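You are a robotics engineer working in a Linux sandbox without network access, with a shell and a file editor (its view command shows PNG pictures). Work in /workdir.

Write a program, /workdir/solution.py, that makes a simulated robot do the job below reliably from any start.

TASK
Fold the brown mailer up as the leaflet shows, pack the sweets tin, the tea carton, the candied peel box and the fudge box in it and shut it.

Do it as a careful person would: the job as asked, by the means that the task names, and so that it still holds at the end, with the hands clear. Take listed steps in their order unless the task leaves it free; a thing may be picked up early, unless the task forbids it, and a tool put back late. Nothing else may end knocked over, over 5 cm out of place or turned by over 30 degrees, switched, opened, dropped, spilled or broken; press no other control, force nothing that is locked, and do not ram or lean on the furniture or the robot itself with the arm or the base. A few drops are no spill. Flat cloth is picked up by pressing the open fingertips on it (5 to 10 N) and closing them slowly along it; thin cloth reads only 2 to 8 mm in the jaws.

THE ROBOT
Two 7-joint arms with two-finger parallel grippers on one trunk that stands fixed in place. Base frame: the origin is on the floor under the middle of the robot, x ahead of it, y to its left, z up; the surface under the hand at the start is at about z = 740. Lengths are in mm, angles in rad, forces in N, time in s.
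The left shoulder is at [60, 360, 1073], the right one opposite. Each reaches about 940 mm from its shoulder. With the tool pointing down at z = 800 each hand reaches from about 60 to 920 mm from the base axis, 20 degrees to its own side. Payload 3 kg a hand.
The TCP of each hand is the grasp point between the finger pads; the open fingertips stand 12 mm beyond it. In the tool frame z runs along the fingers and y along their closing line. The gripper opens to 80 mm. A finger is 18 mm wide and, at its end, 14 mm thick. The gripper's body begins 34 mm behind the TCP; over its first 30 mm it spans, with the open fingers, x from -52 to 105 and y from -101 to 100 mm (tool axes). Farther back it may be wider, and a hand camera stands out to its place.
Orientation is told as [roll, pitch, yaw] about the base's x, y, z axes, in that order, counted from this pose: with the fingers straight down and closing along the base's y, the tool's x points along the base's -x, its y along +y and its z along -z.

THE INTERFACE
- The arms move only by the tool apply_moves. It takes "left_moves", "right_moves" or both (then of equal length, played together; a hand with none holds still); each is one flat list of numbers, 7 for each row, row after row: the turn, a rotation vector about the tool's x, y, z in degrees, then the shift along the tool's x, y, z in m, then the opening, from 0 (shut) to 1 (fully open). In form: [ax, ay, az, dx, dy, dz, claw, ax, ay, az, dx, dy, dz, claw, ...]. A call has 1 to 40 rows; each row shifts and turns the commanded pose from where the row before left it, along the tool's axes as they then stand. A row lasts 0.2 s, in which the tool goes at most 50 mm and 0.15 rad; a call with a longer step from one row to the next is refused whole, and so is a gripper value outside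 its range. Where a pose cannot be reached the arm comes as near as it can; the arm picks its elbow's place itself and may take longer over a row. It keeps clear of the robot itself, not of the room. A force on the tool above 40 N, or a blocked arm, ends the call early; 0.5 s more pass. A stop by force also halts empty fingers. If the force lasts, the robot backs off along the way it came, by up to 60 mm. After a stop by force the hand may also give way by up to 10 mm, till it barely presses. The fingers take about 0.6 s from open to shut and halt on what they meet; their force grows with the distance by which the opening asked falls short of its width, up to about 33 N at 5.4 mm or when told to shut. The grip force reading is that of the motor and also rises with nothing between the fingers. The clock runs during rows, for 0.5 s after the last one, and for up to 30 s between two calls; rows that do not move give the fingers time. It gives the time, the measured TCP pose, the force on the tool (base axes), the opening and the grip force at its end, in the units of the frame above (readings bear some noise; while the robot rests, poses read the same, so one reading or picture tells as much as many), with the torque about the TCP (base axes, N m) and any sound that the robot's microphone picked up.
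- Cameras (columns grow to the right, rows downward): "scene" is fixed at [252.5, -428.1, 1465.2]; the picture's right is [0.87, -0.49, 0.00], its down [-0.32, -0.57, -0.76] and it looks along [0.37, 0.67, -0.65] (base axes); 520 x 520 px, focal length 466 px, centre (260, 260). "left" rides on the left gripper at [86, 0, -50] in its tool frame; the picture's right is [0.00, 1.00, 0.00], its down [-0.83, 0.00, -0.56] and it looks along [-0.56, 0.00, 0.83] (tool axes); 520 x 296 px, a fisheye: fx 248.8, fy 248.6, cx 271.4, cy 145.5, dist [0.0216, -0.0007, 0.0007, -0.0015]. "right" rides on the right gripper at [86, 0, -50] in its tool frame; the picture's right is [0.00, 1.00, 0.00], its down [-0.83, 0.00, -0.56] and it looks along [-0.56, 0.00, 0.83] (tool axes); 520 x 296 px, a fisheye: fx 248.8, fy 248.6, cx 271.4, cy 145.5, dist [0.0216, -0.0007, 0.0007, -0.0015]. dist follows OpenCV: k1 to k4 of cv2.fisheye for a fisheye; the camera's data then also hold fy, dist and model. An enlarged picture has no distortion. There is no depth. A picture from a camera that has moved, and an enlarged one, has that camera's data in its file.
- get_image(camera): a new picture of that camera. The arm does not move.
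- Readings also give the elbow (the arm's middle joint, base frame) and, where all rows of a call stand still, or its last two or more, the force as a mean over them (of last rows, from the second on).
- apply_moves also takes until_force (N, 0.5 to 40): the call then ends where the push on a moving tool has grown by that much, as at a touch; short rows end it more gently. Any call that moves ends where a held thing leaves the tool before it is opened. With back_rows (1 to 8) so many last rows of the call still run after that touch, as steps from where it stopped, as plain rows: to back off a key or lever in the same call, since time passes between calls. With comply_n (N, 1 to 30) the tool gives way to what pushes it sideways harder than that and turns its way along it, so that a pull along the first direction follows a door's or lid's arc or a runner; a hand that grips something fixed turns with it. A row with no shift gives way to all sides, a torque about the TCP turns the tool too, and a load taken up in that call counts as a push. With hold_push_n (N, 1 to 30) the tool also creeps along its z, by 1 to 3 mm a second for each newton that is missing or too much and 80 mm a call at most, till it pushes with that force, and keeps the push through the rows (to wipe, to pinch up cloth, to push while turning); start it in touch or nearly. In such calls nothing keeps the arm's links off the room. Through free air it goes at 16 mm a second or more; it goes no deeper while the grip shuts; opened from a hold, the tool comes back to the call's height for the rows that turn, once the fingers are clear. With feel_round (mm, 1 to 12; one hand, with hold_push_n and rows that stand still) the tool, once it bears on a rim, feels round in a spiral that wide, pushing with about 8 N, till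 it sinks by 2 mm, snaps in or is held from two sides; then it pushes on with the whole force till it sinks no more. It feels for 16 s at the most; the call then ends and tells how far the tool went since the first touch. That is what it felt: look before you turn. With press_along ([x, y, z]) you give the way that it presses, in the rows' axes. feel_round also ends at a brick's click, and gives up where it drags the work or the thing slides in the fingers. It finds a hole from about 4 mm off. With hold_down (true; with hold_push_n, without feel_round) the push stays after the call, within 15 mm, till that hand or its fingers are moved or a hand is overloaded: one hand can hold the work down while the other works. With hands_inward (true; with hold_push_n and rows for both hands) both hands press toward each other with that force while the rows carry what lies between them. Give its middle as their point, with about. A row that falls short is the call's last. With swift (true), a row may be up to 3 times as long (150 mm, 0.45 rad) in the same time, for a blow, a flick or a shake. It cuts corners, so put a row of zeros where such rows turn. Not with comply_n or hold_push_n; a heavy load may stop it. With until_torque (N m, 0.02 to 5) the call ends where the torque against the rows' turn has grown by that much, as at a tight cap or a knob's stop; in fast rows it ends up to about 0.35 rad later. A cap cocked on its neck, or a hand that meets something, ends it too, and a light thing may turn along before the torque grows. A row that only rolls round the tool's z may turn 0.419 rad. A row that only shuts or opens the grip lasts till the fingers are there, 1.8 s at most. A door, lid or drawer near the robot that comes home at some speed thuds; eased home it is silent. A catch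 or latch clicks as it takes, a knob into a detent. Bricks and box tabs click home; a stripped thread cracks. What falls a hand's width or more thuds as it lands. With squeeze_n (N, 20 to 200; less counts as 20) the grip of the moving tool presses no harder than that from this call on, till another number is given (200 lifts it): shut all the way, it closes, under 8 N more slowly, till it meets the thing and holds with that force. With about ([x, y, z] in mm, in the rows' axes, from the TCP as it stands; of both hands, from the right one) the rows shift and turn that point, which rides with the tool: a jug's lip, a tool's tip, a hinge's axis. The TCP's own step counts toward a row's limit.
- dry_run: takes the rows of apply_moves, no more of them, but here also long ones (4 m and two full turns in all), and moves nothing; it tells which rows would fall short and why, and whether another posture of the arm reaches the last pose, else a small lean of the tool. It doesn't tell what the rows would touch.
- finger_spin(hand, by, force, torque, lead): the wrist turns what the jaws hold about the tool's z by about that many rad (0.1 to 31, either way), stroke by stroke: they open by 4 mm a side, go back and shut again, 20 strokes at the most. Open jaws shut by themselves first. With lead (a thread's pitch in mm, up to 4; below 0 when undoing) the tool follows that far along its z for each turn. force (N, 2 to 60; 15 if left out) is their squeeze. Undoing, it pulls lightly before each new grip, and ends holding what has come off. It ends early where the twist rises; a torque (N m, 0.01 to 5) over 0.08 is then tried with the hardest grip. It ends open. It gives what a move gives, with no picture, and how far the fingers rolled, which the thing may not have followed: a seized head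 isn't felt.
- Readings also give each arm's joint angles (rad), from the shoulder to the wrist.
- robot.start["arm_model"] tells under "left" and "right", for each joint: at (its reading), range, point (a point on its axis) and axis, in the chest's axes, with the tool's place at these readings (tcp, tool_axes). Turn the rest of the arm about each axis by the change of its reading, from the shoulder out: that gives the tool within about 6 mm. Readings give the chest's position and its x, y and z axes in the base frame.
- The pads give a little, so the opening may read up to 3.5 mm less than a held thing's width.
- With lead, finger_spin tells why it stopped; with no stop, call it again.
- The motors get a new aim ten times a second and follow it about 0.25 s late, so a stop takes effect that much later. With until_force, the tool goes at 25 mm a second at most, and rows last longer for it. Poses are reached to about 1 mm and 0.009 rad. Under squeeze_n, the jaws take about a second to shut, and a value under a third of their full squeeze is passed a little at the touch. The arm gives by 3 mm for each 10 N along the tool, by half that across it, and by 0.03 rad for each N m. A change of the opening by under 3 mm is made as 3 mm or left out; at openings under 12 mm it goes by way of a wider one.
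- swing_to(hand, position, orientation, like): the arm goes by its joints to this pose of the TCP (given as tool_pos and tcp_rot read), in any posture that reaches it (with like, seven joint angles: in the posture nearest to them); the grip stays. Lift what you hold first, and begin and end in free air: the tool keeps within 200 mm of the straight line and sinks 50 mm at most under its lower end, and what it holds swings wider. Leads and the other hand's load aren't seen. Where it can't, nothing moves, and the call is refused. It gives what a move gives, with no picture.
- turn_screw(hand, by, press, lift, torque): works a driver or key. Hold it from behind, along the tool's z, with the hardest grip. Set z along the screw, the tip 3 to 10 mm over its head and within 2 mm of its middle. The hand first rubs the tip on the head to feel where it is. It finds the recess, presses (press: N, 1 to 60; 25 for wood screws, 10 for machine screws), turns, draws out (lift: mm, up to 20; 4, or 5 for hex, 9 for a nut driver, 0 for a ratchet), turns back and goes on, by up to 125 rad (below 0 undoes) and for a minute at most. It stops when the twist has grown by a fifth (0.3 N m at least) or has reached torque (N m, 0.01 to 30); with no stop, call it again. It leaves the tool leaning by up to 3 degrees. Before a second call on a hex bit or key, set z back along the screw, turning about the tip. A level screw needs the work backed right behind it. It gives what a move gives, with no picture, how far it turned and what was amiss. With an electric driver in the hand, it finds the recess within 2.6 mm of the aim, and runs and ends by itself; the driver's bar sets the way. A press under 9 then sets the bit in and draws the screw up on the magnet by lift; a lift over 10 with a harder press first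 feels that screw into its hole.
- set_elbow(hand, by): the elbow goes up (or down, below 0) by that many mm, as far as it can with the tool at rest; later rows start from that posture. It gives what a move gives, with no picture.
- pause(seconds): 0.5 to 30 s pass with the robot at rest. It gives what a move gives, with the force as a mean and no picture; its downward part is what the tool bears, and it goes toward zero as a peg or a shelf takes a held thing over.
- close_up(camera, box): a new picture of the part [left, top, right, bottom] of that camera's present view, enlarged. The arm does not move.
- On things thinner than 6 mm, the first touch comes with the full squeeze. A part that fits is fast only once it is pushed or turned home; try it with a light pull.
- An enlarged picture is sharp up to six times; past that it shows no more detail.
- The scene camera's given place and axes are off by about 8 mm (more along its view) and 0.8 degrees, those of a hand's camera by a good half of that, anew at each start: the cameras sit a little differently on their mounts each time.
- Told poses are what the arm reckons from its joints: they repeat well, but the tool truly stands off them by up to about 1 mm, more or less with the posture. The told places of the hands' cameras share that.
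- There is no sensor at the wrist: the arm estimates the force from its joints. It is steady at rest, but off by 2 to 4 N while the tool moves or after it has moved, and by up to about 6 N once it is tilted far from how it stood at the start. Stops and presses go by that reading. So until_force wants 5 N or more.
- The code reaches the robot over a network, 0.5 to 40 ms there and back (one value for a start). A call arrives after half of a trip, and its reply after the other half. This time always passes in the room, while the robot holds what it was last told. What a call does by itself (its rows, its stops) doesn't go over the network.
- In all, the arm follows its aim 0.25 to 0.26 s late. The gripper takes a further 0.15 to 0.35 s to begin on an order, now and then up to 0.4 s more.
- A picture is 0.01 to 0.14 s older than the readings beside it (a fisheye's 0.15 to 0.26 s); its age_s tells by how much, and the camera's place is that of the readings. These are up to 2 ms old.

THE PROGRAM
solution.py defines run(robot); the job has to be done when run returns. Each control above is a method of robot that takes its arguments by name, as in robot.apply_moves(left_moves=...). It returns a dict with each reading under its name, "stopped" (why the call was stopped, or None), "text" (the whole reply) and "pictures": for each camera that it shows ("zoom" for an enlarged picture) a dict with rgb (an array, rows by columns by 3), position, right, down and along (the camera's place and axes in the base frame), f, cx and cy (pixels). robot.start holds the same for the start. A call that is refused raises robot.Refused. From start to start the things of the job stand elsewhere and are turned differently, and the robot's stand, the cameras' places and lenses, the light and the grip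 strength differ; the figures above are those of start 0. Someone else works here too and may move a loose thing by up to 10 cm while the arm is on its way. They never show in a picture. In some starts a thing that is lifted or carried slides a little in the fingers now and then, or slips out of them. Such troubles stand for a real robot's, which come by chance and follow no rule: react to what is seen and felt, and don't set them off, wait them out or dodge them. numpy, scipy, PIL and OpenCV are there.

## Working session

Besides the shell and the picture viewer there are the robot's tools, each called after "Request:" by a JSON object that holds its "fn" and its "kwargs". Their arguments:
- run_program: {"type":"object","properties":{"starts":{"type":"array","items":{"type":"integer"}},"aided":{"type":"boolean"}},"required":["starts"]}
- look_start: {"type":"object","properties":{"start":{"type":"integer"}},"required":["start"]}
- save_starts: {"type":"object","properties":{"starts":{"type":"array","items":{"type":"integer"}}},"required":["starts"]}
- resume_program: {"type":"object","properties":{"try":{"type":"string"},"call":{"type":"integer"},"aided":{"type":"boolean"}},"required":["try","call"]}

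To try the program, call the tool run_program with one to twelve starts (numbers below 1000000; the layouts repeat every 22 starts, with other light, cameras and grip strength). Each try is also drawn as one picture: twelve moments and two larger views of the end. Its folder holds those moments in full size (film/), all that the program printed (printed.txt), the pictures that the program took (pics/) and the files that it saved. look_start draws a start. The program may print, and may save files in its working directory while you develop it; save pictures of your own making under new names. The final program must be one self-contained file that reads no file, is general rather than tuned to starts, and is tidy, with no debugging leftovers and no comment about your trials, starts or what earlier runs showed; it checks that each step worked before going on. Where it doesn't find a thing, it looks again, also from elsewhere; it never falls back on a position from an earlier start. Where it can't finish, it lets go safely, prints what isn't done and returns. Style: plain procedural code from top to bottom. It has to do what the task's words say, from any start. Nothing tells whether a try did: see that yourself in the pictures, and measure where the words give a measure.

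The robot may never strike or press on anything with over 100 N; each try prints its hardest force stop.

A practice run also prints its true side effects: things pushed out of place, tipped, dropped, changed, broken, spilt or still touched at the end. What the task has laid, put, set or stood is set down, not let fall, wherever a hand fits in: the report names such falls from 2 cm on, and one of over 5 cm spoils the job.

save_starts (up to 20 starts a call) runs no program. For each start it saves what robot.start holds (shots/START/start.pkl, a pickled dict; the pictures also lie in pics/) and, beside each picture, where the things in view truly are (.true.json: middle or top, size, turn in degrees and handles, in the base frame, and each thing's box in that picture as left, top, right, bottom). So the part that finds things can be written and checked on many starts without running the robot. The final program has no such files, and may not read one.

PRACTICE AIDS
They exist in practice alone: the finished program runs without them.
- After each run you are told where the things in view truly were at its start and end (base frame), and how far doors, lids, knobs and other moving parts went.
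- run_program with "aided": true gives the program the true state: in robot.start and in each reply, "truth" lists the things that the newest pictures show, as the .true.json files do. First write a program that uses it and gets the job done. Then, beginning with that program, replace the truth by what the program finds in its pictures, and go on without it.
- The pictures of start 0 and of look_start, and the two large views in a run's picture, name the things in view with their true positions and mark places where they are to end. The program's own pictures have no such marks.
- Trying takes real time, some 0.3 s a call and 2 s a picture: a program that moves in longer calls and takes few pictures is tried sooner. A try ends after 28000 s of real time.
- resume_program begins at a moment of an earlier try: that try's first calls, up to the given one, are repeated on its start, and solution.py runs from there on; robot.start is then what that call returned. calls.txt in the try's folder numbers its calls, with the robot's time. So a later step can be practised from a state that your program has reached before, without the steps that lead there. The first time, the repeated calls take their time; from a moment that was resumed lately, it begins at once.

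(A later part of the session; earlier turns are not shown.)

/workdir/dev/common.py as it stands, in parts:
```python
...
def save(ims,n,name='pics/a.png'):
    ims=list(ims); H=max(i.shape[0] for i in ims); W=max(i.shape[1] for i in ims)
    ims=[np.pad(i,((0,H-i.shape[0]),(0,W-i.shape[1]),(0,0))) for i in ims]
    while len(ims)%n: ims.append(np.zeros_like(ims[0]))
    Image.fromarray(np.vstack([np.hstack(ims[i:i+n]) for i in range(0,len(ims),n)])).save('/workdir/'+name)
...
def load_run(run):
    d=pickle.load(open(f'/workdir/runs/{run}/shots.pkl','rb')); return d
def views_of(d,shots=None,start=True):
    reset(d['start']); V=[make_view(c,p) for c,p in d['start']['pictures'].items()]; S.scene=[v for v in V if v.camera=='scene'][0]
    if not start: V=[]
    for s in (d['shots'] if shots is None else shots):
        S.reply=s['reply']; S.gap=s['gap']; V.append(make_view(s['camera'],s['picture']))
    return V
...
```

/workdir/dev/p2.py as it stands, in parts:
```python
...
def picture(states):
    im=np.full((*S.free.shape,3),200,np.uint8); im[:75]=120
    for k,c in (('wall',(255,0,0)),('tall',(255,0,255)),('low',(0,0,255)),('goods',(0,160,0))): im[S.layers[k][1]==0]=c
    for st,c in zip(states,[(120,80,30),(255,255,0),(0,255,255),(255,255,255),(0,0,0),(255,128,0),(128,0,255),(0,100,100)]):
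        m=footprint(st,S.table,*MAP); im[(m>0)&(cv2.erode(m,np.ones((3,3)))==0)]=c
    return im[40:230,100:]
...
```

```bash
cd /workdir; cat src/e_strokes.py
```

```text
# ---------------------------------------------------------------- strokes

def reach(hand, pose):
    """The stroke that brings a hand in from wherever it is."""
    return Stroke({hand: [pose]}, None)


def go(hand, step, *poses, pause=0, holds=None):
    """A stroke of one hand. Holds is the range that its opening must read at the end."""
    return Stroke({hand: list(poses)}, step, pause, holds)


def legs(strokes):
    """For each stroke that brings a hand in, by its number: the hand and all of its way from there on."""
    found, latest = {}, {}
    for i, stroke in enumerate(strokes):
        for hand, path in stroke.paths.items():
            if not stroke.step:
                found[i] = latest[hand] = hand, []
            latest[hand][1].extend(path)
    return found


def play(strokes, company=True):
    ways = legs(strokes)
    for i, stroke in enumerate(strokes):
        if not stroke.step:
            stage(*ways[i], company)
            continue
        spin = min(0.14, stroke.step / 100)
        hand, path = next(iter(stroke.paths.items()))
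        try:
            move(stroke.paths, stroke.step, spin)
        except Slip:
            if stroke.holds:
                raise
            done = np.argmin([np.linalg.norm((pose.T - here(hand).T)[:3, 3]) for pose in path])
            move({name: poses[min(done, len(poses) - 1):] for name, poses in stroke.paths.items()}, stroke.step, spin)
        opening = S.reply[f'{hand}_opening']
        if stroke.holds and not stroke.holds[0] < opening < stroke.holds[1]:
            raise Trouble(f'the {hand} fingers stand {opening:.1f} mm apart')
        if stroke.pause:
            wait(stroke.pause)


def back_off():
    """Lets go of the card and draws the hands that are near it back along their fingers."""
    for hand in HANDS:
        for _ in range(2):
            try:
                if S.aim[hand][2, 3] < TABLE + 250:
                    grip(hand, max(S.gap[hand], 24))
                    move({hand: [backed(here(hand), 60)]}, 15)
                break
            except Trouble as trouble:
                print(f'While drawing back: {trouble}.')


def hinge(end, radius, angle):
    """Where the outer face of the front (end -1) or back wall (end 1) is, in y and z, so far from its crease."""
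    c, s = cs(angle)
    return end * (59 + radius * c + 1.5 * s), 1.5 + radius * s - 1.5 * c


def press_down(hand, pose, pull=0):
    return [reach(hand, shifted(pose, z=80)), go(hand, 25, shifted(pose, z=5)), go(hand, 3, shifted(pose, 0, -pull, -5))]


def lift_off(hand, pose):
    return [go(hand, 30, shifted(pose, z=80))]


def take_hold(hand, pose, gap=50):
    return [reach(hand, opened(backed(pose, 65), gap)), go(hand, 30, opened(pose, gap)),
            go(hand, 30, pose, pose, holds=CARD)]


def let_go(hand, pose, gap=45):
    pose = opened(pose, gap)
    return [go(hand, 30, pose, pose, backed(pose, 65))]


def on_flap(hand):
    """Open fingertips on the flat side flap, to hold the mailer in place."""
    return tips(SIDE[hand] * 200, 0, 3, SIDE[hand] * 90, gap=80)


def front_wall_strokes(hand):
    """One hand holds the base down. The other lifts the front wall where it juts over the table's edge."""
    other = OTHER[hand]
    hold = tips(SIDE[other] * 25, 20, 5.7, 180, -24, gap=80)

    def finger(angle, feed=0):
        lean = np.interp(angle, (0, 60, 130), (12, 15, 32))
        c, s = cs(lean)
        y, z = np.add(hinge(-1, 61.5 - feed, angle), (12 * s, -12 * c)) if angle < 90 - lean else hinge(-1, 49.5, angle)
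        return tips(SIDE[hand] * 38, y - 9 * c, z - 9 * s, 0, lean)

    beside = shifted(finger(0, -6), z=-1)
    return [*press_down(other, hold, 2), reach(hand, shifted(beside, 0, -6, 90)),
            go(hand, 25, shifted(beside, 0, -4, 17)), go(hand, 4, beside),
            go(hand, 2, finger(0, 2), finger(6, 4), finger(15, 4)),
            go(hand, 4, finger(25, 4), finger(35, 4), finger(45, 4)),
            go(hand, 8, finger(55, 3), finger(65, 2), finger(75, 1), *map(finger, range(90, 171, 10)), pause=4),
            go(hand, 15, *map(finger, range(155, 74, -20))), *lift_off(hand, finger(75)), *lift_off(other, hold)]


def front_grip(hand, angle=90):
    """The fingers on the upper part of the raised front wall."""
    c, s = cs(angle)
    return tips(SIDE[hand] * 55, -59 - 44 * c, 1.5 + 44 * s, SIDE[hand] * 90, 90 - angle, SIDE[hand] * 20)


def slide_strokes(hand, states):
    """Draws the mailer along the table by its front wall."""
    poses = [moved(within(place(state)), front_grip(hand)) for state in states]
    return [*take_hold(hand, front_grip(hand)), go(hand, 20, *poses, holds=CARD), *let_go(hand, poses[-1])]


def back_wall_strokes(hand):
    """Breaks the back crease by tipping the base up. That lifts the lid enough for a finger to get under it."""
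    other, side = OTHER[hand], SIDE[hand]
    hold = tips(side * 55, 137, 5.8, side * 90, 0, side * 18, 80)
    tipped = [moved(pivot((0, 59, 1.5), rx(-angle)), front_grip(other, np.interp(angle, (0, 40, 60), (90, 76, 74))))
              for angle in np.linspace(0, 58, 7)]

    def finger(y, z, lean=0):
        c, s = cs(lean)
        return tips(side * 30, y + 9 * c, z - 9 * s, 0, -lean)

    def under_rim(angle):
        y, z = hinge(1, 232, angle)
        low = np.interp(angle, (8, 15, 35, 60), (20, 20, 12, 16))
        return finger(y, max(4, z - low), np.interp(angle, (10, 40), (0, 8)))

    behind = [finger(*hinge(1, radius, angle), lean) for radius, angle, lean in (
        (220, 72, 8), (217, 90, 8), (217, 105, 10), (215, 118, 20), (200, 128, 28), (140, 133, 28), (85, 136, 28),
        (85, 141, 25))]
    return [*press_down(hand, hold, 2), *take_hold(other, tipped[0]),
            go(other, 15, *tipped[1:], pause=3, holds=CARD), go(other, 15, *tipped[::-1], holds=CARD),
            *let_go(other, tipped[0]), *press_down(other, on_flap(other)),
            go(hand, 15, shifted(hold, z=3), shifted(hold, side * 5, -17, 50), shifted(hold, side * 5, -17, 110)),
            reach(hand, finger(290, 110)), go(hand, 35, finger(302, 80), finger(302, 4)),
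            go(hand, 12, *map(under_rim, (5, 10, 15, 20, 25, 30, 37, 45, 55, 65, 75))),
            go(hand, 22, *behind[1:-1]), go(hand, 5, behind[-1], pause=4), go(hand, 30, *behind[-3::-1]),
            *lift_off(hand, behind[0]), *lift_off(other, on_flap(other))]


def ear_pose(side, end, angle, wall, radius, z, yaw, lean, roll, gap):
    """One finger of the hand against the outer face of an ear that is folded to this angle."""
    R = rz(side * yaw) @ rx(lean) @ ry(-side * roll) @ rz(90) @ DOWN
    (c, s), (ca, sa) = cs(wall), cs(angle)
    up, out, across = np.array([(0, end * c, s), (0, end * s, -c), (side, 0, 0)])
    normal = sa * across + ca * out
    facing = normal @ R
    point = (side * 90, end * 59, 0) + radius * (ca * across - sa * out) + (z - 1.5) * up
    point += normal * (1.5 + 9 * abs(facing[0]) + 7 * abs(facing[1]) + 8 * max(0, facing[2]))
    point[2] = z
    return Pose(frame(R, point - R[:, 1] * np.sign(R[:2, 1] @ (side, 1)) * (gap / 2 + 7) - 12 * R[:, 2]), gap)


def back_ear_strokes(hand):
    side = SIDE[hand]

    def finger(angle):
        return ear_pose(side, 1, angle, *(np.interp(angle, (-20, 20, 40, 60, 80, 100, 135), values) for values in (
            (77, 88, 88, 86, 84, 82, 80), (46, 44, 44, 44, 44, 44, 44), (35, 36, 37, 37, 37, 37, 36),
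            (60, 54, 45, 34, 28, 22, 15), (33, 32, 30, 25, 20, 15, 14), (-2, -6, -10, -17, -18, -17, -15))), 80)

    return [reach(hand, shifted(finger(-20), side * 60, 0, 110)), go(hand, 40, shifted(finger(-20), side * 22, 0, 40)),
            go(hand, 15, finger(-20)), go(hand, 11, *map(finger, (*range(-10, 41, 10), *range(55, 136, 16))), pause=4),
            go(hand, 20, *map(finger, (120, 103, 87, 70)), backed(finger(70), 60))]


def front_ear_strokes(hand):
    def finger(angle):
        wall, radius = np.interp(angle, (-45, 20, 90, 140), (86, 90, 88, 84)), np.interp(angle, (20, 60), (45, 42))
        return ear_pose(SIDE[hand], -1, angle, wall, radius, 30, 90, 10, 10, np.interp(angle, (0, 70), (0, 80)))

    return [reach(hand, backed(finger(-48), 70)), go(hand, 30, finger(-48)),
            go(hand, 12, *map(finger, range(-30, 141, 17)), pause=4),
            go(hand, 20, *map(finger, (125, 107, 88, 70)), backed(finger(70), 70))]


def ear_strokes(hand):
    """Pushes the ears of one side in that are still out, while the other hand holds the mailer."""
    other = OTHER[hand]
    strokes = press_down(other, on_flap(other))
    for ear, make in (('back ear', back_ear_strokes), ('front ear', front_ear_strokes)):
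        if not folded(f'{hand} {ear}'):
            strokes += make(hand)
    return strokes + lift_off(other, on_flap(other))


def side_wall_strokes(hand):
    """The other hand tips the mailer by its tuck, so that this one gets under the flap and rolls it over the ears."""
    other, side = OTHER[hand], SIDE[hand]
    back = np.clip(S.mailer.get('back wall', 0), 62, 100)

    def tuck(angle, pitch, gap):
        y, z = hinge(1, 212, angle)
        return tips(-side * 42, y - 1.5, z, -side * 90, pitch, -side * 25, gap)

    def face(x, z, gap=0, low=22, lean=15):
        c, s = cs(lean)
        return tips(side * (x + (14 + gap / 2) * c - low * s), -8, z - (14 + gap / 2) * s - low * c, 0, 0, side * lean, gap)

    def arc(angle, gap, low=10, lean=15):
        c, s = cs(angle)
        return face(93 + 126 * c + 1.5 * s, 1.5 + 126 * s, gap, low, lean)

    def astride(x, z, gap=44):
        return tips(side * (x + gap / 2), -8, z, gap=gap)

    def pinch(x, lean, gap=0):
        c, s = cs(lean)
        return tips(side * (x - 9 * s), -8, 37 - 9 * c, 0, 0, side * lean, gap)

    hold, waiting = tuck(90, 0, 0), tuck(back, max(back - 90, -8), 70)
    half_tipped, tipped = (moved(pivot((-side * 93, 0, 0), ry(-side * angle)), hold) for angle in (9, 18))
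    return [reach(other, backed(waiting, 60)), go(other, 30, waiting),
            go(other, 20, opened(hold, 6), hold, hold, hold, holds=CARD), reach(hand, face(228, 170)),
            go(other, 25, tipped, holds=CARD), go(hand, 25, face(222, 90)), go(hand, 8, face(207, 90)),
            Stroke({other: [half_tipped, hold], hand: [face(199, 88), face(186, 86)]}, 10, holds=CARD),
            go(hand, 12, arc(50, 10, 16), arc(60, 25), arc(70, 44, lean=8), arc(80, 44, 25, 0), astride(109, 88)),
            go(hand, 6, astride(98, 84), astride(89, 78), astride(80, 70), astride(72, 66)),
            go(hand, 8, astride(64, 60), astride(62, 42), astride(67.5, 27)),
            go(hand, 40, *[pinch(84, -10, 30)] * 2, *[pinch(88, -10)] * 4, holds=DOUBLE_WALL),
            go(hand, 40, *(pinch(89.5, lean) for lean in (8, 0, -5, -10) for _ in range(4))),
            go(hand, 20, *[pinch(89.5, -10, 30)] * 3, pinch(89.5, -5, 30), astride(74.5, 110, 30)),
            *let_go(other, hold, 40)]


def over_slot(side, z, gap=0):
    """The hand over one half of the box, with a thing's underside at the height z. It leans away from the lid."""
    return moved(frame(ry(-7 * side), (34 * side, 3, z)), tips(0, 0, 10, 0, 16, 0, gap))


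def filling_strokes(hand):
    return [reach(hand, over_slot(SIDE[hand], 90, 45)), go(hand, 30, *(
        over_slot(side, z, 45) for side, z in ((SIDE[hand], 10), (SIDE[hand], 90), (-SIDE[hand], 90), (-SIDE[hand], 10))))]


def tuck_grip(hand, angle=0, down=2.5):
    """The fingers on the tuck of the upright lid, turned about the tuck's crease."""
    pose = tips(SIDE[hand] * -15, 60.3, 212 - down, SIDE[hand] * 90, 0, SIDE[hand] * 8)
    return moved(pivot((0, 60.3, 179.5 - down), rx(angle)), pose)


def wing_strokes(hand):
    """One finger pushes the wing round; then the fingers pinch it against the lid, so that it stays folded."""
    other, side = OTHER[hand], SIDE[hand]

    def pad(x, y, gap=55):
        return tips(side * x, y + gap / 2, 135, side * 90, 0, side * 60, gap)

    def push(angle):
        (c, s), radius = cs(angle), np.interp(angle, (90, 120), (43, 48))
        return pad(86.5 + radius * c + 1.5 * s, 60 - radius * s + 1.5 * c + np.interp(angle, (75, 105), (14, 0)))

    def pinch(angle, slack=0):
        c, s = cs(180 - angle)
        gap = 1.5 + (23.5 * s + 1.5) / c
        return pad(63, 61.5 - gap, gap + slack)

    return [*take_hold(other, tuck_grip(other, 0, 0)), go(other, 10, tuck_grip(other)),
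            reach(hand, pad(190, 100)), go(hand, 30, pad(130, 90)), go(hand, 10, *map(push, range(0, 121, 15))),
            go(hand, 8, pinch(130, 6), pinch(145, 1), pinch(155), *[pinch(165)] * 3, pause=4),
            go(hand, 15, pinch(130, 10), push(120), push(100), push(80), pad(150, 25)),
            go(hand, 30, shifted(pad(150, 25), side * 50, 0, 70)), *let_go(other, tuck_grip(other))]


def tuck_strokes(hand):
    return [*take_hold(hand, tuck_grip(hand, 0, 0)),
            go(hand, 12, *(tuck_grip(hand, angle) for angle in (0, 15, 30, 45, 60, 75, 92)), pause=4, holds=CARD),
            go(hand, 12, tuck_grip(hand, 75), tuck_grip(hand, 55, 0)), *let_go(hand, tuck_grip(hand, 55, 0), 40)]


def lid_strokes(hand):
    """The fingers straddle the tuck's crease, steer the tuck in behind the front wall and press the lid home."""
    other, side = OTHER[hand], SIDE[hand]

    def cap(tuck):
        c, s = cs(tuck)
        gap = 57 * s - 3
        return tips(0, 64 - gap / 2, 181 + 57 * c, side * 90, gap=gap)

    def straddle(lid, tuck, on_tuck, on_lid, slack=0):
        (c, s), (ct, st) = cs(lid), cs(tuck)
        along, inward = np.array([(-s, c), (-c, -s)])
        crease = (60, 64.5) + 115 * along
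        front = crease + on_tuck * (ct * along + st * inward) + 1.5 * (st * along - ct * inward)
        rear = crease - on_lid * along - (1.5 + slack) * inward
        span = rear - front
        return tips(0, *(front + rear) / 2, side * 90, np.degrees(np.arctan2(span[1], span[0])), 0, np.linalg.norm(span))

    def push(lid, on_lid, lean, gap):
        (c, s), (cl, sl) = cs(lid), cs(lean)
        y, z = 60 - (115 - on_lid) * s + 1.5 * c, 64.5 + (115 - on_lid) * c + 1.5 * s
        return tips(0, y - gap / 2 * cl, z - gap / 2 * sl, side * 90, lean, 0, gap)

    def stop(x, y, z):
        R = rz(-side * 135) @ rx(35) @ rz(90) @ DOWN
        return Pose(frame(R, (-side * x, y, z) - 12 * R[:, 2]), 0)

    home = push(91.5, 38, 0, 80)
    return [reach(hand, shifted(cap(45), z=50)), go(hand, 30, cap(45)),
            go(hand, 8, cap(60), cap(75), cap(90), straddle(0, 102, 46, 9, 2), straddle(0, 112, 40, 14),
               straddle(10, 112, 40, 18), straddle(25, 112, 38, 25), straddle(40, 112, 36, 31)),
            reach(other, stop(130, 110, 150)), go(other, 30, stop(70, 95, 35)), go(other, 5, stop(70, 75, 35)),
            go(hand, 8, straddle(52, 114, 34, 35), straddle(60, 114, 32, 38), straddle(66, 112, 30, 40),
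               straddle(70, 110, 27, 40), push(74, 38, 18, 55), push(80, 38, 10, 70), push(86, 38, 3, 80),
               push(90, 38, 0, 80), home, pause=1),
            *lift_off(hand, home), go(other, 25, stop(70, 100, 35), stop(130, 110, 150))]


# The leaflet's steps: how each is done, which hands can do it, and the creases that it folds.
STEPS = [Step('raising the front wall', front_wall_strokes, HANDS, ['front wall']),
         Step('raising the back wall', back_wall_strokes, HANDS, ['back wall']),
         *(Step(f'folding the {hand} ears in', ear_strokes, [hand], [f'{hand} back ear', f'{hand} front ear'])
           for hand in HANDS),
         *(Step(f'rolling the {hand} side wall over', side_wall_strokes, [hand],
                [f'{hand} outer wall', f'{hand} wall top', f'{hand} inner wall']) for hand in HANDS),
         Step('packing the goods', filling_strokes, HANDS, []),
         *(Step(f'folding the {hand} wing', wing_strokes, [hand], [f'{hand} wing']) for hand in HANDS),
         Step('folding the tuck', tuck_strokes, HANDS, ['tuck']),
         Step('shutting the lid', lid_strokes, HANDS, ['lid'])]


def goal(crease):
    return GOALS[crease.replace('left ', '').replace('right ', '')]


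def folded(crease):
    return goal(crease)[0] <= S.mailer.get(crease, 0) <= goal(crease)[2]
```

```bash
cd /workdir; cat src/f_plan.py src/g_look.py src/y_main.py; cat dev/tail0.py dev/aid.py dev/m2.py
```

```text
# ---------------------------------------------------------------- where the mailer should lie

def spot(state):
    return np.array([state['x'], state['y'], state['yaw']])


def put(state, where):
    return {**state, **dict(zip(('x', 'y', 'yaw'), where))}


def at_spots(spots, points):
    """Points of the mailer's frame in the base frame, for each of many spots (x, y, yaw)."""
    (c, s), (x, y, z) = cs(spots[..., 2:]), np.asarray(points, float).T
    return np.stack([spots[..., :1] + c * x - s * y, spots[..., 1:2] + s * x + c * y, TABLE + z + 0 * c], -1)


def glide(start, end, count):
    """Spots on the way from one to another, with the middle of the blank going straight."""
    t = np.linspace(0, 1, count + 1)[1:, None]
    start, end = start[..., None, :], end[..., None, :]
    spots = start + t * np.concatenate([(end - start)[..., :2], wrap((end - start)[..., 2:])], -1)
    first, middle, last = (at_spots(where, [(0, 60, 0)])[..., 0, :2] for where in (start, spots, end))
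    spots[..., :2] += first + t * (last - first) - middle
    return spots


def outline(state):
    """Points along the edges of the mailer's pieces, in its own frame."""
    frames = pieces(put(state, (0, 0, 0)))
    return np.vstack([carry(T, SLABS[name].points[::4]) for name, T in frames.items()]) - (0, 0, TABLE)


def in_the_way(spots, card, edge):
    """A cost for card that runs into other things, and for a base that is not this far from the table's edge."""
    points = at_spots(spots, card)
    fixed = np.maximum(0, 1 - room_gap(points, ('wall', 'tall', 'low')) / 16) ** 2
    loose = np.maximum(0, 1 - room_gap(points, ('goods',)) / 12) ** 2
    base = seen_from(S.table, at_spots(spots, [(-93, -59, 0), (93, -59, 0), (93, 59, 0), (-93, 59, 0)]))[..., 0]
    return 2 * fixed.sum(-1) + 0.5 * loose.sum(-1) + (np.maximum(0, edge - base.min(-1)) / 8) ** 2


def brushing(spots, path):
    """A cost for a hand that comes close to other things on its path."""
    balls = [hand_balls(pose.T[:3, :3], pose.T[:3, 3], pose.gap) for pose in path]
    middles, radii = (np.concatenate(part) for part in zip(*balls))
    kept = np.unique(np.round(np.c_[middles / 16, radii]), axis=0, return_index=True)[1]
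    points = at_spots(spots, middles[kept])
    gap = np.minimum(room_gap(points, ('wall', 'tall')) - 18, room_gap(points, ('low', 'goods')) - 6)
    return (np.maximum(0, radii[kept] - gap).max(-1) / 8) ** 2


def stretching(spots, hand, path):
    """A quick guess at the strain of a path, by how far it takes the wrist from the shoulder."""
    wrists = at_spots(spots, [backed(pose, 210).T[:3, 3] for pose in path]) - S.arms[hand].point[1]
    far = np.linalg.norm(wrists, axis=-1)
    return (np.maximum(0, np.maximum(far - 730, 330 - far)).max(-1) / 20) ** 2


def effort(strokes, state, limit=np.inf):
    """How hard strokes are on a mailer in this state. The sum is broken off at the limit."""
    total = 0
    for hand, path in legs(strokes).values():
        if total < limit:
            total += brushing(spot(state), path) + ease(hand, path, state, False)
    return total


def easiest_way(step, state, limit=np.inf):
    """The least effort with which a step can be done, and its strokes."""
    best, chosen = limit, step.strokes(step.hands[-1])
    for strokes in map(step.strokes, step.hands):
        cost = effort(strokes, state, best) if best > 0.3 else np.inf
        if cost < best:
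            best, chosen = cost, strokes
    return best, chosen


def outlook(number):
    """The steps from this one on: each with the state that it will meet, and whether it is bound to this spot."""
    state, ahead = dict(S.mailer), []
    for i, step in enumerate(STEPS[number:], number):
        ahead.append((step, state, i == number or not STEPS[number].creases))
        state = {**state, **{crease: goal(crease)[1] for crease in step.creases}}
    return ahead


def best_spot(spots, costs, ahead, edge):
    """Of spots with their own costs, the one at which the steps ahead are easiest."""
    rough = costs.copy()
    for step, state, bound in ahead:
        kept = np.argsort(rough)[:400 if rough.any() else None] if step != ahead[0][0] else np.arange(len(spots))
        card = in_the_way(spots[kept], outline(state), edge)
        ways = np.min([sum(brushing(spots[kept], path) + stretching(spots[kept], hand, path)
                           for hand, path in legs(step.strokes(hand)).values()) for hand in step.hands], 0)
        spots, costs, rough = spots[kept], costs[kept] + (card if bound else 0), rough[kept]
        rough += card + ways if bound else 0.2 * np.minimum(5, card + ways)
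    best, chosen = np.inf, None
    for tried in range(24):
        i = np.argmin(rough)
        if rough[i] > best - 0.3 or (tried >= 8 and best < 6):
            break
        total = costs[i]
        for step, state, bound in ahead:
            if total < best:
                cost = easiest_way(step, put(state, spots[i]), best - total if bound else 5)[0]
                total += cost if bound else 0.2 * cost
        if total < best:
            best, chosen = total, spots[i]
        rough[np.linalg.norm((spots - spots[i]) / (35, 35, 9), axis=1) < 1] = np.inf
    if chosen is None:
        raise Trouble('there is no place on the table where the arms can do it')
    return chosen, best


def awkward(spots):
    """A mild cost for spots that are not in front of the robot, with the lid away from it."""
    bearing = np.degrees(np.arctan2(spots[:, 1], spots[:, 0]))
    return ((np.hypot(spots[:, 0], spots[:, 1]) - 500) / 120) ** 2 + (wrap(spots[:, 2] + 90 - 0.4 * bearing) / 30) ** 2


def spot_at_edge():
    """A spot where the front wall juts over the table's edge, so that a finger can get under it."""
    v, yaw = (values.ravel() for values in np.meshgrid(np.arange(-400, 600, 12), np.arange(-130, -49, 4)))
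    c, s = cs(yaw)
    spots = carry(S.table, np.c_[-120.5 * s - 38 * np.abs(c) - 35, v, 0 * v])
    spots[:, 2] = yaw + heading(S.table)
    far = np.linalg.norm((spots - spot(S.mailer))[:, :2], axis=1) / 300 + np.abs(wrap(spots[:, 2] - S.mailer['yaw'])) / 90
    return best_spot(spots, 0.3 * awkward(spots) + far + (c / 0.25) ** 2, outlook(0)[:1], -30)


def spot_for(number):
    """A spot to which the mailer can be slid, and that suits this step and, if possible, the later ones."""
    spots = spot(S.mailer) + np.mgrid[-320:321:20, -320:321:20, -48:49:8].reshape(3, -1).T
    spots = spots[awkward(spots) < 4]
    spots = spots[in_the_way(spots, outline(S.mailer), 12) < 6]
    way = in_the_way(glide(spot(S.mailer), spots, 4)[:, :3], outline(S.mailer), -30).mean(1)
    grip_ease = np.min([stretching(spots, hand, [front_grip(hand)]) for hand in HANDS], 0)
    return best_spot(spots, 0.5 * awkward(spots) + way + grip_ease, outlook(number), 12)


def overhang():
    """How far the flat front wall juts over the table's edge, at the least, where a finger would lift it."""
    return -seen_from(S.table, carry(place(), [(-38, -120.5, 0), (38, -120.5, 0)]))[:, 0].max()


def way_to(goal_spot):
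    """Spots by which the flat blank gets to the goal with the least contact with other things."""
    start, card, random = spot(S.mailer), outline(S.mailer)[::2], np.random.default_rng(0)
    best = glide(start, goal_spot, 3)[:2]
    for spread in (1, 0.7, 0.45, 0.3, 0.15):
        vias = best + spread * random.normal(size=(250, 2, 3)) * (60, 60, 20)
        vias[0] = best
        stops = np.concatenate([np.tile(start, (250, 1, 1)), vias, np.tile(goal_spot, (250, 1, 1))], 1)
        ways = glide(stops[:, :-1], stops[:, 1:], 6)
        lengths = np.linalg.norm(np.dstack([np.diff(stops[..., :2], axis=1), 3.5 * wrap(np.diff(stops[..., 2]))]), axis=2)
        pick = np.argmin((lengths * (1 + in_the_way(ways, card, -25).mean(2))).sum(1))
        best = vias[pick]
    return np.vstack([glide(a, b, 1 + int(length / 20)) for a, b, length in
                      zip(stops[pick], stops[pick, 1:], lengths[pick])])


def in_corner(corner, side, facing, out=0, z=0):
    """A shut finger in a corner of the blank's outline, or so far out of it."""
    (x, y), (c, s) = CORNERS[corner][0], cs(CORNERS[corner][1])
    return tips(side * (x + out * c), y + out * s, z, facing * side * 90)


def carry_strokes(fingers, spots):
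    """Two shut fingers enclose the flat blank by corners of its outline and shove it along."""
    def both(step, T, *offsets):
        return Stroke({hand: [moved(at, in_corner(*finger, *offset)) for at in T for offset in offsets]
                       for hand, finger in fingers.items()}, step)

    frames = [within(flat(*where)) for where in spots]
    return [*(reach(hand, in_corner(*finger, 16, 50)) for hand, finger in fingers.items()),
            both(20, [np.eye(4)], (14, 8)), both(4, [np.eye(4)], (14, 0), (0, 0)), both(12, frames, (0, 0)),
            both(6, frames[-1:], (5, 0), (7, 10)), both(30, frames[-1:], (7, 70))]


def shove(spots):
    """The strokes that take the blank farthest along these spots with one setting of the fingers."""
    spots = np.vstack([spot(S.mailer), spots])
    options = []
    for corners, side, facings in product(CORNER_PAIRS, (1, -1), ((1, 1), (1, -1), (-1, 1))):
        fingers = {hand: (corner, side * SIDE[hand], facing) for hand, corner, facing in zip(HANDS, corners, facings)}
        poses = {hand: in_corner(*finger) for hand, finger in fingers.items()}
        left, right = points = [at_spots(spots, [pose.T[:3, 3]])[:, 0] for pose in poses.values()]
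        cost = sum(brushing(spots, [pose]) + stretching(spots, hand, [pose]) for hand, pose in poses.items())
        cost += (np.maximum(0, 140 - left[:, 1] + right[:, 1]) / 40) ** 2 + 0.5 * (min(facings) < 0)
        cost += (np.maximum(0, 4 - seen_from(S.table, points)[..., 0].min(0)) / 5) ** 2
        worst = np.maximum.accumulate(cost)
        options += [(worst[n] + 6 * (1 - n / (len(spots) - 1)) + 2 * (n < len(spots) - 1), n, fingers)
                    for n in range(len(spots) - 1, 0, -3)]
    best, chosen = 25, None
    for cost, n, fingers in sorted(options, key=lambda option: option[0])[:60]:
        if cost < best - 0.3:
            strokes = carry_strokes(fingers, spots[1:n + 1])
            cost += effort(strokes, S.mailer, best - cost)
            if cost < best:
                best, chosen = cost, strokes
                print('   shove', fingers, n, len(spots) - 1, round(cost, 1))
    if not chosen:
        raise Trouble('the fingers cannot get at the blank')
    return chosen


def bring_to_edge():
    """Shoves the flat blank to where its front wall can be lifted."""
    target = None
    for _ in range(6):
        if 22 < overhang() < 52 and easiest_way(STEPS[0], S.mailer)[0] < (3 if target is None else 8):
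            return
        if target is None:
            target = spot_at_edge()[0]
        play(shove(way_to(target)), company=False)
        inspect()
    raise Trouble("the blank does not get to the table's edge")


def make_room(number):
    """Slides the mailer by its front wall if this step would be hard to do where it lies."""
    ahead = outlook(number)
    cost = sum(easiest_way(step, state)[0] + in_the_way(spot(state), outline(state), 8)
               for step, state, bound in ahead if bound)
    if cost > 2.5:
        target, better = spot_for(number)
        if better < cost + 2:
            states = [put(S.mailer, where) for where in glide(spot(S.mailer), target, 6)]
            play(easiest_way(Step('', lambda hand: slide_strokes(hand, states), HANDS, []), S.mailer)[1])
            inspect()


# ---------------------------------------------------------------- looking at the mailer

def look_at_mailer():
    """Draws the hands aside, to where their cameras see the mailer from left and right, and takes pictures."""
    height = 260 if S.mailer.get('back wall', 0) > 30 else 190
    poses = {hand: tips(SIDE[hand] * 220, -50 if height > 200 else 20, height, SIDE[hand] * 90, 0, SIDE[hand] * 10, 80)
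             for hand in HANDS}
    for hand in sorted(HANDS, key=lambda hand: -SIDE[hand] * here(hand).T[0, 3], reverse=True):
        look_from(hand, poses[hand])
    wait(0.5)
    return [take('left'), take('right'), take('scene', surface(S.mailer))]


def inspect(creases=()):
    """Finds anew where the mailer lies and how its creases stand."""
    locate(look_at_mailer(), creases)


# ---------------------------------------------------------------- the job

def fold(number):
    """Does one of the leaflet's steps, and again if the pictures show that it did not take."""
    step = STEPS[number]
    for _ in range(3):
        try:
            if number == 0:
                bring_to_edge()
            elif not any(S.mailer.get(f'{hand} wing') for hand in HANDS):
                make_room(number)
            play(easiest_way(step, S.mailer)[1])
        except Trouble as trouble:
            print(f'While {step.name}: {trouble}.')
            back_off()
        inspect(step.creases)
        if all(map(folded, step.creases)):
            return
    raise Trouble(f'{step.name} did not work')


def begin(robot):
    S.robot, S.reply, S.clicks, S.cast, S.layers = robot, robot.start, 0, {}, {}
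    S.mounts = {camera: np.zeros(6) for camera in CAMERAS}
    S.aim = {hand: measured(hand) for hand in HANDS}
    S.gap = {hand: S.reply[f'{hand}_opening'] for hand in HANDS}
    load_arms(robot.start)


# ---- development only
import pickle, time, traceback
np.set_printoptions(precision=1, suppress=True, linewidth=200)
class Spy:
    def __init__(s, robot):
        s.r = robot; s.start = robot.start; s.Refused = robot.Refused; s.truth = {}; s.n = 0; s.shots = []; s.note(robot.start)
    def note(s, r):
        for t in r.get('truth', []): s.truth[t['name']] = t
    def __getattr__(s, name):
        def call(**kw):
            s.n += 1
            try: r = getattr(s.r, name)(**kw)
            except s.Refused as e: print('REFUSED', name, e); raise
            s.note(r)
            ex = [l for l in r['text'].split('\n') if l and not l.startswith(('clock', 'left_', 'right_', 'chest', 'left joints', 'right joints', 'stops so far', 'hardest'))]
            if ex and name in ('apply_moves', 'swing_to', 'pause'): print('   NOTE', s.n, name, [e[:150] for e in ex])
            if name in ('get_image', 'close_up'):
                s.shots.append(dict(n=s.n, camera=kw['camera'], picture=list(r['pictures'].values())[0], truth=r.get('truth'), reply={k: v for k, v in S.reply.items() if k not in ('pictures', 'text', 'truth')}, gap=dict(S.gap), mailer=dict(getattr(S, 'mailer', {})), tag=getattr(S, 'tag', ''), mounts=dict(S.mounts)))
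            open('log.txt', 'a').write(f'{s.n} {name} ' + repr({k: v for k, v in r.items() if k not in ('pictures', 'truth', 'text')}) + '\n')
            return r
        return call
def run(robot):
    spy = Spy(robot); t0 = time.time()
    try: main(spy)
    except Exception: traceback.print_exc(); print(traceback.format_exc())
    pickle.dump(dict(start=robot.start, shots=spy.shots, truth=spy.truth), open('shots.pkl', 'wb'))
    print('real', round(time.time() - t0), 'cpu', round(time.process_time()), 'clock', S.reply['clock'], 'began', time.strftime('%H:%M:%S', time.gmtime(t0)))
def true_mailer():
    T = S.robot.truth; t = T['brown mailer']
    st = dict(name='mailer', x=t['centre'][0], y=t['centre'][1], yaw=t['yaw'])
    for k, v in T.items():
        if 'now' in v and k.startswith('brown mailer ') and abs(v['now']) > 0.5: st[k[13:].replace('lid wing', 'wing').replace('lid tuck', 'tuck')] = v['now']
    return st
def short(st):
    return f"({st['x']:.1f},{st['y']:.1f},{st['yaw']:.1f}) " + ' '.join(f"{''.join(w[0] for w in k.split())}={v:.0f}" for k, v in st.items() if k in PANELS and abs(v) > 1.5)
_play = play
def play(strokes, company=True):
    t0 = S.reply['clock']; n0 = S.robot.n
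    _play(strokes, company)
_move = move
def move(paths, step=40, spin=0.14, touch=None):
    r = _move(paths, step, spin, touch)
    for h in HANDS:
        f = np.linalg.norm(S.reply[f'{h}_force'])
        if f > 24: print(f'   force {h} {f:.0f} at call {S.robot.n}')
    return r
def locate(views, creases=()):
    S.mailer = true_mailer(); print(f"[{S.robot.n} t={S.reply['clock']:.0f}] {S.tag}", short(S.mailer), 'tilt', S.robot.truth['brown mailer']['tilt'], 'clicks', S.clicks)
def main(robot):
    begin(robot); S.tag = 'survey'
    views = survey()
    S.mailer = fit(views, S.mailer, dict(x=10, y=10, yaw=3), (8, 5, 3, 2, 2), CAMERAS)[0]
    S.table = find_table(views); map_room(views); locate(views)
    try:
        for k in range(6):
            S.tag = STEPS[k].name; fold(k)
    except Trouble as e: print('GAVE UP', e)
```

```bash
cd /workdir; cat dev/common.py dev/p2.py dev/fake.py dev/lg.py
```

```text
import sys,pickle,json,glob,time,os; sys.path.insert(0,'/workdir/dev')
for f in sorted(glob.glob('/workdir/src/[a-y]_*.py')): exec(compile(open(f).read(),f,'exec'))
from PIL import Image
np.set_printoptions(precision=1,suppress=True,linewidth=200)
def things(i):
    return {t['name']:t for f in glob.glob(f'/workdir/shots/{i}/pics/*.true.json') for t in json.load(open(f))['things']}
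def draw(v,state,k=2,im=None):
    if im is None: im=cv2.resize(v.picture['rgb'],None,fx=k,fy=k,interpolation=cv2.INTER_CUBIC); im[cv2.resize(v.usable,None,fx=k,fy=k)<0.5]//=2
    e=rim(v,state)
    for p,f,s in zip(e.pixels,e.free,e.step):
        if f or s: cv2.circle(im,tuple(np.round((p+0.5)*k-0.5).astype(int).tolist()),1,(255,0,0) if f else (0,0,255),-1)
    return im
def reset(s):
    S.cast={}; S.mounts={c:np.zeros(6) for c in('left','right','scene')}; S.gap={'left':80,'right':80}; S.reply=s; S.layers={}; load_arms(s); S.aim={h:measured(h) for h in HANDS}
def save(ims,n,name='pics/a.png'):
    ims=list(ims); H=max(i.shape[0] for i in ims); W=max(i.shape[1] for i in ims)
    ims=[np.pad(i,((0,H-i.shape[0]),(0,W-i.shape[1]),(0,0))) for i in ims]
    while len(ims)%n: ims.append(np.zeros_like(ims[0]))
    Image.fromarray(np.vstack([np.hstack(ims[i:i+n]) for i in range(0,len(ims),n)])).save('/workdir/'+name)
def ortho(v,T,xr,yr,cell,z=0):
    p=project(v,table_grid(T,xr,yr,cell,z)); return (cv2.remap(v.picture['rgb'],p.astype('f4'),None,cv2.INTER_LINEAR)*(0.4+0.6*(sample(v.usable,p)>0.9)[...,None])).astype('u1')
def load_run(run):
    d=pickle.load(open(f'/workdir/runs/{run}/shots.pkl','rb')); return d
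def views_of(d,shots=None,start=True):
    reset(d['start']); V=[make_view(c,p) for c,p in d['start']['pictures'].items()]; S.scene=[v for v in V if v.camera=='scene'][0]
    if not start: V=[]
    for s in (d['shots'] if shots is None else shots):
        S.reply=s['reply']; S.gap=s['gap']; V.append(make_view(s['camera'],s['picture']))
    return V
def true_state(T,name='brown mailer'):
    t=T[name]; return dict(name=name.replace('brown ',''),x=t['centre'][0],y=t['centre'][1],yaw=t['yaw'])
exec(open('/workdir/dev/common.py').read())
def setup(i):
    f=f'/workdir/dev/maps/{i}.pkl'
    import glob
    run=os.path.basename(sorted(glob.glob(f'/workdir/runs/07[23]_start{i}'))[-1])
    d=load_run(run); V=views_of(d,d['shots'][:5]); T=true_state(d['truth'])
    S.mailer,n,q=fit(V,T,dict(x=10,y=10,yaw=3),(12,8,5,3,2),CAMERAS)
    S.table=find_table(V); map_room(V); return V
def picture(states):
    im=np.full((*S.free.shape,3),200,np.uint8); im[:75]=120
    for k,c in (('wall',(255,0,0)),('tall',(255,0,255)),('low',(0,0,255)),('goods',(0,160,0))): im[S.layers[k][1]==0]=c
    for st,c in zip(states,[(120,80,30),(255,255,0),(0,255,255),(255,255,255),(0,0,0),(255,128,0),(128,0,255),(0,100,100)]):
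        m=footprint(st,S.table,*MAP); im[(m>0)&(cv2.erode(m,np.ones((3,3)))==0)]=c
    return im[40:230,100:]
if __name__=='__main__':
  ims=[]
  for i in map(int,sys.argv[1:]):
    setup(i); sts=[S.mailer]; t0=time.time()
    p,c=spot_at_edge(); print(i,spot(S.mailer),'edge',p,round(c,1),round(time.time()-t0)); S.mailer=put(S.mailer,p); sts.append(S.mailer)
    for k,step in enumerate(STEPS):
        ah=outlook(k); cost=sum(easiest_way(s,st)[0]+(in_the_way(spot(st),outline(st),8) if k else 0) for s,st,b in ah if b)
        if 0<k<=6 and cost>2.5:
            t0=time.time(); p,c=spot_for(k); S.mailer=put(S.mailer,p); sts.append(S.mailer)
            print(f'   {step.name}: {cost:.1f} -> slide',p,f'{c:.1f} ({time.time()-t0:.0f}s)',f'{easiest_way(step,S.mailer)[0]:.1f}')
        elif cost>1: print(f'   {step.name}: {cost:.1f}')
        S.mailer={**S.mailer,**{c:goal(c)[1] for c in step.creases}}
    ims.append(cv2.resize(picture(sts),None,fx=1.5,fy=1.5,interpolation=cv2.INTER_NEAREST))
  save(ims,3)
# a stand-in robot for checking that the code runs: perfect motion, start pictures only
exec(open('/workdir/dev/common.py').read())
class Fake:
    class Refused(Exception): pass
    def __init__(s,i): s.start=pickle.load(open(f'/workdir/shots/{i}/start.pkl','rb')); s.r=dict(s.start); s.T=None
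    def put(s,h,q,T):
        s.r[h+'_joint angles']=list(q); s.r[h+'_tool_pos']=T[:3,3].copy(); s.r[h+'_tcp_rot']=Rotation.from_matrix(T[:3,:3]@DOWN).as_euler('xyz')
    def swing_to(s,hand,position,orientation,like):
        T=frame(Rotation.from_euler('xyz',orientation).as_matrix()@DOWN,position); s.put(hand,like,T); print('  swing',hand,np.array(position),np.round(like,1)); return dict(s.r)
    def apply_moves(s,**k):
        for h in HANDS:
            if h+'_moves' in k:
                T=frame(Rotation.from_euler('xyz',s.r[h+'_tcp_rot']).as_matrix()@DOWN,s.r[h+'_tool_pos']); q=np.array([s.r[h+'_joint angles']])
                for r in np.reshape(k[h+'_moves'],(-1,7)):
                    T=T@frame(Rotation.from_rotvec(r[:3],degrees=True).as_matrix(),r[3:6]*1000); q=follow(h,q,T)[0]
                s.put(h,q[0],T)
        return dict(s.r)
    def pause(s,seconds): return dict(s.r)
    def get_image(s,camera): return dict(pictures={camera:s.start['pictures'][camera]})
    def close_up(s,camera,box): return dict(pictures={'zoom':s.start['pictures'][camera]})
if __name__=='__main__':
  for i in (4,11,12,16,7,3):
    t0=time.time(); print(i); begin(Fake(i)); survey(); print(time.time()-t0)
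import sys,numpy as np
from numpy import array
np.set_printoptions(precision=0,suppress=True,linewidth=200)
run,a,b=sys.argv[1],int(sys.argv[2]),int(sys.argv[3])
for l in open(f'/workdir/runs/{run}/log.txt'):
    n,name,r=l.split(' ',2)
    if a<=int(n)<=b and name not in('get_image','close_up'):
        r=eval(r,{'array':array,'np':np})
        print(n,name[:5],r['clock'],' | '.join(f"{h[0]} {r[h+'_tool_pos'][0]:.1f} {r[h+'_tool_pos'][1]:.1f} {r[h+'_tool_pos'][2]-740:.1f} F{array(r[h+'_force'])} o{r[h+'_opening']:.1f}" for h in('left','right')),(r['stopped'] or '')[:30],r.get('heard') or '')
```

View /workdir/start0/pics/000_scene.png

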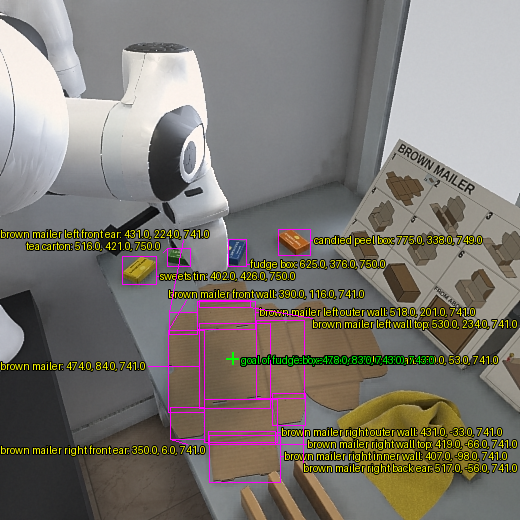

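```bash
cd /workdir; cat > dev/v8.py <<'E'
exec(open('/workdir/dev/common.py').read())
for run in ('073_start1','073_start7','073_start11','073_start13','074_start2'):
    d=load_run(run)
    print(run,[(s['n'],s['camera'][0],s['tag'][8:14]) for s in d['shots']])
d=load_run('073_start13'); V=views_of(d,d['shots'][-3:],False)
for s in d['shots'][-3:]: print([(t['name'][12:],t.get('now')) for t in s['truth']])
save([cv2.resize(v.picture['rgb'],None,fx=1.3,fy=1.3) for v in V],3)
E
python3 dev/v8.py; ls runs | tail -30; cat dev/f6.py
```

```text
073_start1 [(4, 'l', ''), (5, 'r', ''), (9, 'l', ''), (10, 'r', ''), (11, 's', ''), (26, 'l', 'the fr'), (27, 'r', 'the fr'), (28, 's', 'the fr'), (47, 'l', 'the fr'), (48, 'r', 'the fr'), (49, 's', 'the fr'), (63, 'l', 'the ba'), (64, 'r', 'the ba'), (65, 's', 'the ba'), (78, 'l', 'the ba'), (79, 'r', 'the ba'), (80, 's', 'the ba'), (93, 'l', 'the ba'), (94, 'r', 'the ba'), (95, 's', 'the ba')]
073_start7 [(4, 'l', ''), (5, 'r', ''), (9, 'l', ''), (10, 'r', ''), (11, 's', '')]
073_start11 [(6, 'l', ''), (7, 'r', ''), (11, 'l', ''), (12, 'r', ''), (13, 's', ''), (28, 'l', 'the fr'), (29, 'r', 'the fr'), (30, 's', 'the fr'), (49, 'l', 'the fr'), (50, 'r', 'the fr'), (51, 's', 'the fr'), (67, 'l', 'the ba'), (68, 'r', 'the ba'), (69, 's', 'the ba'), (84, 'l', 'the ba'), (85, 'r', 'the ba'), (86, 's', 'the ba'), (102, 'l', 'the ba'), (103, 'r', 'the ba'), (104, 's', 'the ba')]
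073_start13 [(4, 'l', ''), (5, 'r', ''), (9, 'l', ''), (10, 'r', ''), (11, 's', ''), (27, 'l', 'the fr'), (28, 'r', 'the fr'), (29, 's', 'the fr'), (46, 'l', 'the fr'), (47, 'r', 'the fr'), (48, 's', 'the fr'), (64, 'l', 'the fr'), (65, 'r', 'the fr'), (66, 's', 'the fr'), (86, 'l', 'the fr'), (87, 'r', 'the fr'), (88, 's', 'the fr'), (99, 'l', 'the ba'), (100, 'r', 'the ba'), (101, 's', 'the ba'), (133, 'l', 'the ba'), (134, 'r', 'the ba'), (135, 's', 'the ba'), (152, 'l', 'the ba'), (153, 'r', 'the ba'), (154, 's', 'the ba'), (172, 'l', 'the ba'), (173, 'r', 'the ba'), (174, 's', 'the ba')]
074_start2 []
[('', None), ('', None), (' inside', None), ('', None), (' box', None), ('', None), (' right front ear', -13.5), (' left front ear', -13.6), (' left inner wall', -0.0), (' right wall top', -0.2), (' right inner wall', 0.1), (' right outer wall', 0.0), (' left wall top', 0.1), (' left outer wall', 0.3), ('', None), (' front wall', 80.6)]
[('', None), ('', None), (' inside', None), ('', None), (' box', None), ('', None), (' right front ear', -13.5), (' left front ear', -13.6), (' left inner wall', -0.0), (' right wall top', -0.2), (' right inner wall', 0.1), (' right outer wall', 0.0), (' left wall top', 0.1), (' left outer wall', 0.3), ('', None), (' front wall', 80.6)]
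[('', None), ('', None), (' inside', None), ('', None), (' box', None), ('', None), (' right front ear', -13.5), (' left front ear', -13.6), (' left inner wall', -0.0), (' right wall top', -0.2), (' right inner wall', 0.1), (' right outer wall', 0.0), (' left wall top', 0.1), (' left outer wall', 0.3), ('', None), (' front wall', 80.6)]
055_start4
056_start4
057_start4
058_start4
059_start4
060_start4
061_start4
062_start4
063_start4
064_start4
065_start4
066_start4
067_start4
068_start4
069_start4
070_start4
071_start4
072_start1
072_start11
072_start12
072_start13
072_start16
072_start2
072_start3
072_start7
073_start1
073_start11
073_start13
073_start7
074_start2
def pack(name,k,h='left'):
    t=truth(name) or [u for u in G.tr if u['name']==name][0]; s=1 if k%2==0 else -1; w=ITEMS[name][1]
    floor=3+20*(k//2)
    slot=lambda z,ty=-7*s,x=34*s,y=3: item_grip(G.B@T_of(ry(ty),[x,y,z]),name)
    low=floor+(6.5 if k<2 else 3.5)
    def plan(t,a):
        c=t['centre']
        I=T_of(rz(t['yaw']+a),[c[0],c[1],740]); g=lambda dz: item_grip(T_of(np.eye(3),[0,0,dz])@I,name)
        p=np.linalg.inv(G.B)@I[:,3]
        via=[slot(45,0,-270,min(p[1],100))] if p[1]>20 else []
        return [g(80),g(0),g(45)]+via+[slot(50,0,-230,0),slot(85,0,-150,0),slot(85),slot(low)]
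    best=None
    for a in (90,-90):
        path=plan(t,a)
        C=best_postures(h,path)
        if C and (best is None or C[0][0]<best[0]): best=(C[0][0],path,a)
    path=best[1]; stage(h,path)
    refresh(); t2=truth(name)
    if not t2: G.r['truth']=G.robot.get_image(camera=h)['truth']; t2=truth(name)
    print(t['centre'],t['yaw'],t2['centre'],t2['yaw'])
    t2['yaw']=t['yaw']+(t2['yaw']-t['yaw']+90)%180-90
    path=plan(t2,best[2])
    move(**{h:path[:2]},claw=w+22,step=25)
    move(**{h:[path[1]]*2},claw=0); st('grip')
    move(**{h:path[2:-1]},step=35); st('over')
    move(**{h:[slot(low+15)]},step=25)
    move(**{h:[slot(low)]},step=6); st('low')
    move(**{h:[slot(low)]*2},claw=w+5); st('open')
    move(**{h:[slot(90),slot(100,0,-200,-10)]},step=30); refresh()
    t=truth(name); print(name,t and ((np.linalg.inv(G.B)@(t['centre']+[1]))[:3],t['yaw']-byaw(),t['tilt'])); st('out')
def main(robot):
    refresh(); trueB(); st('start'); G.tr=G.r['truth']
    for k,n in enumerate(('candied peel box','sweets tin','fudge box','tea carton')):
        if k==0: continue
        pack(n,k); snap(0,0,30,80)
```

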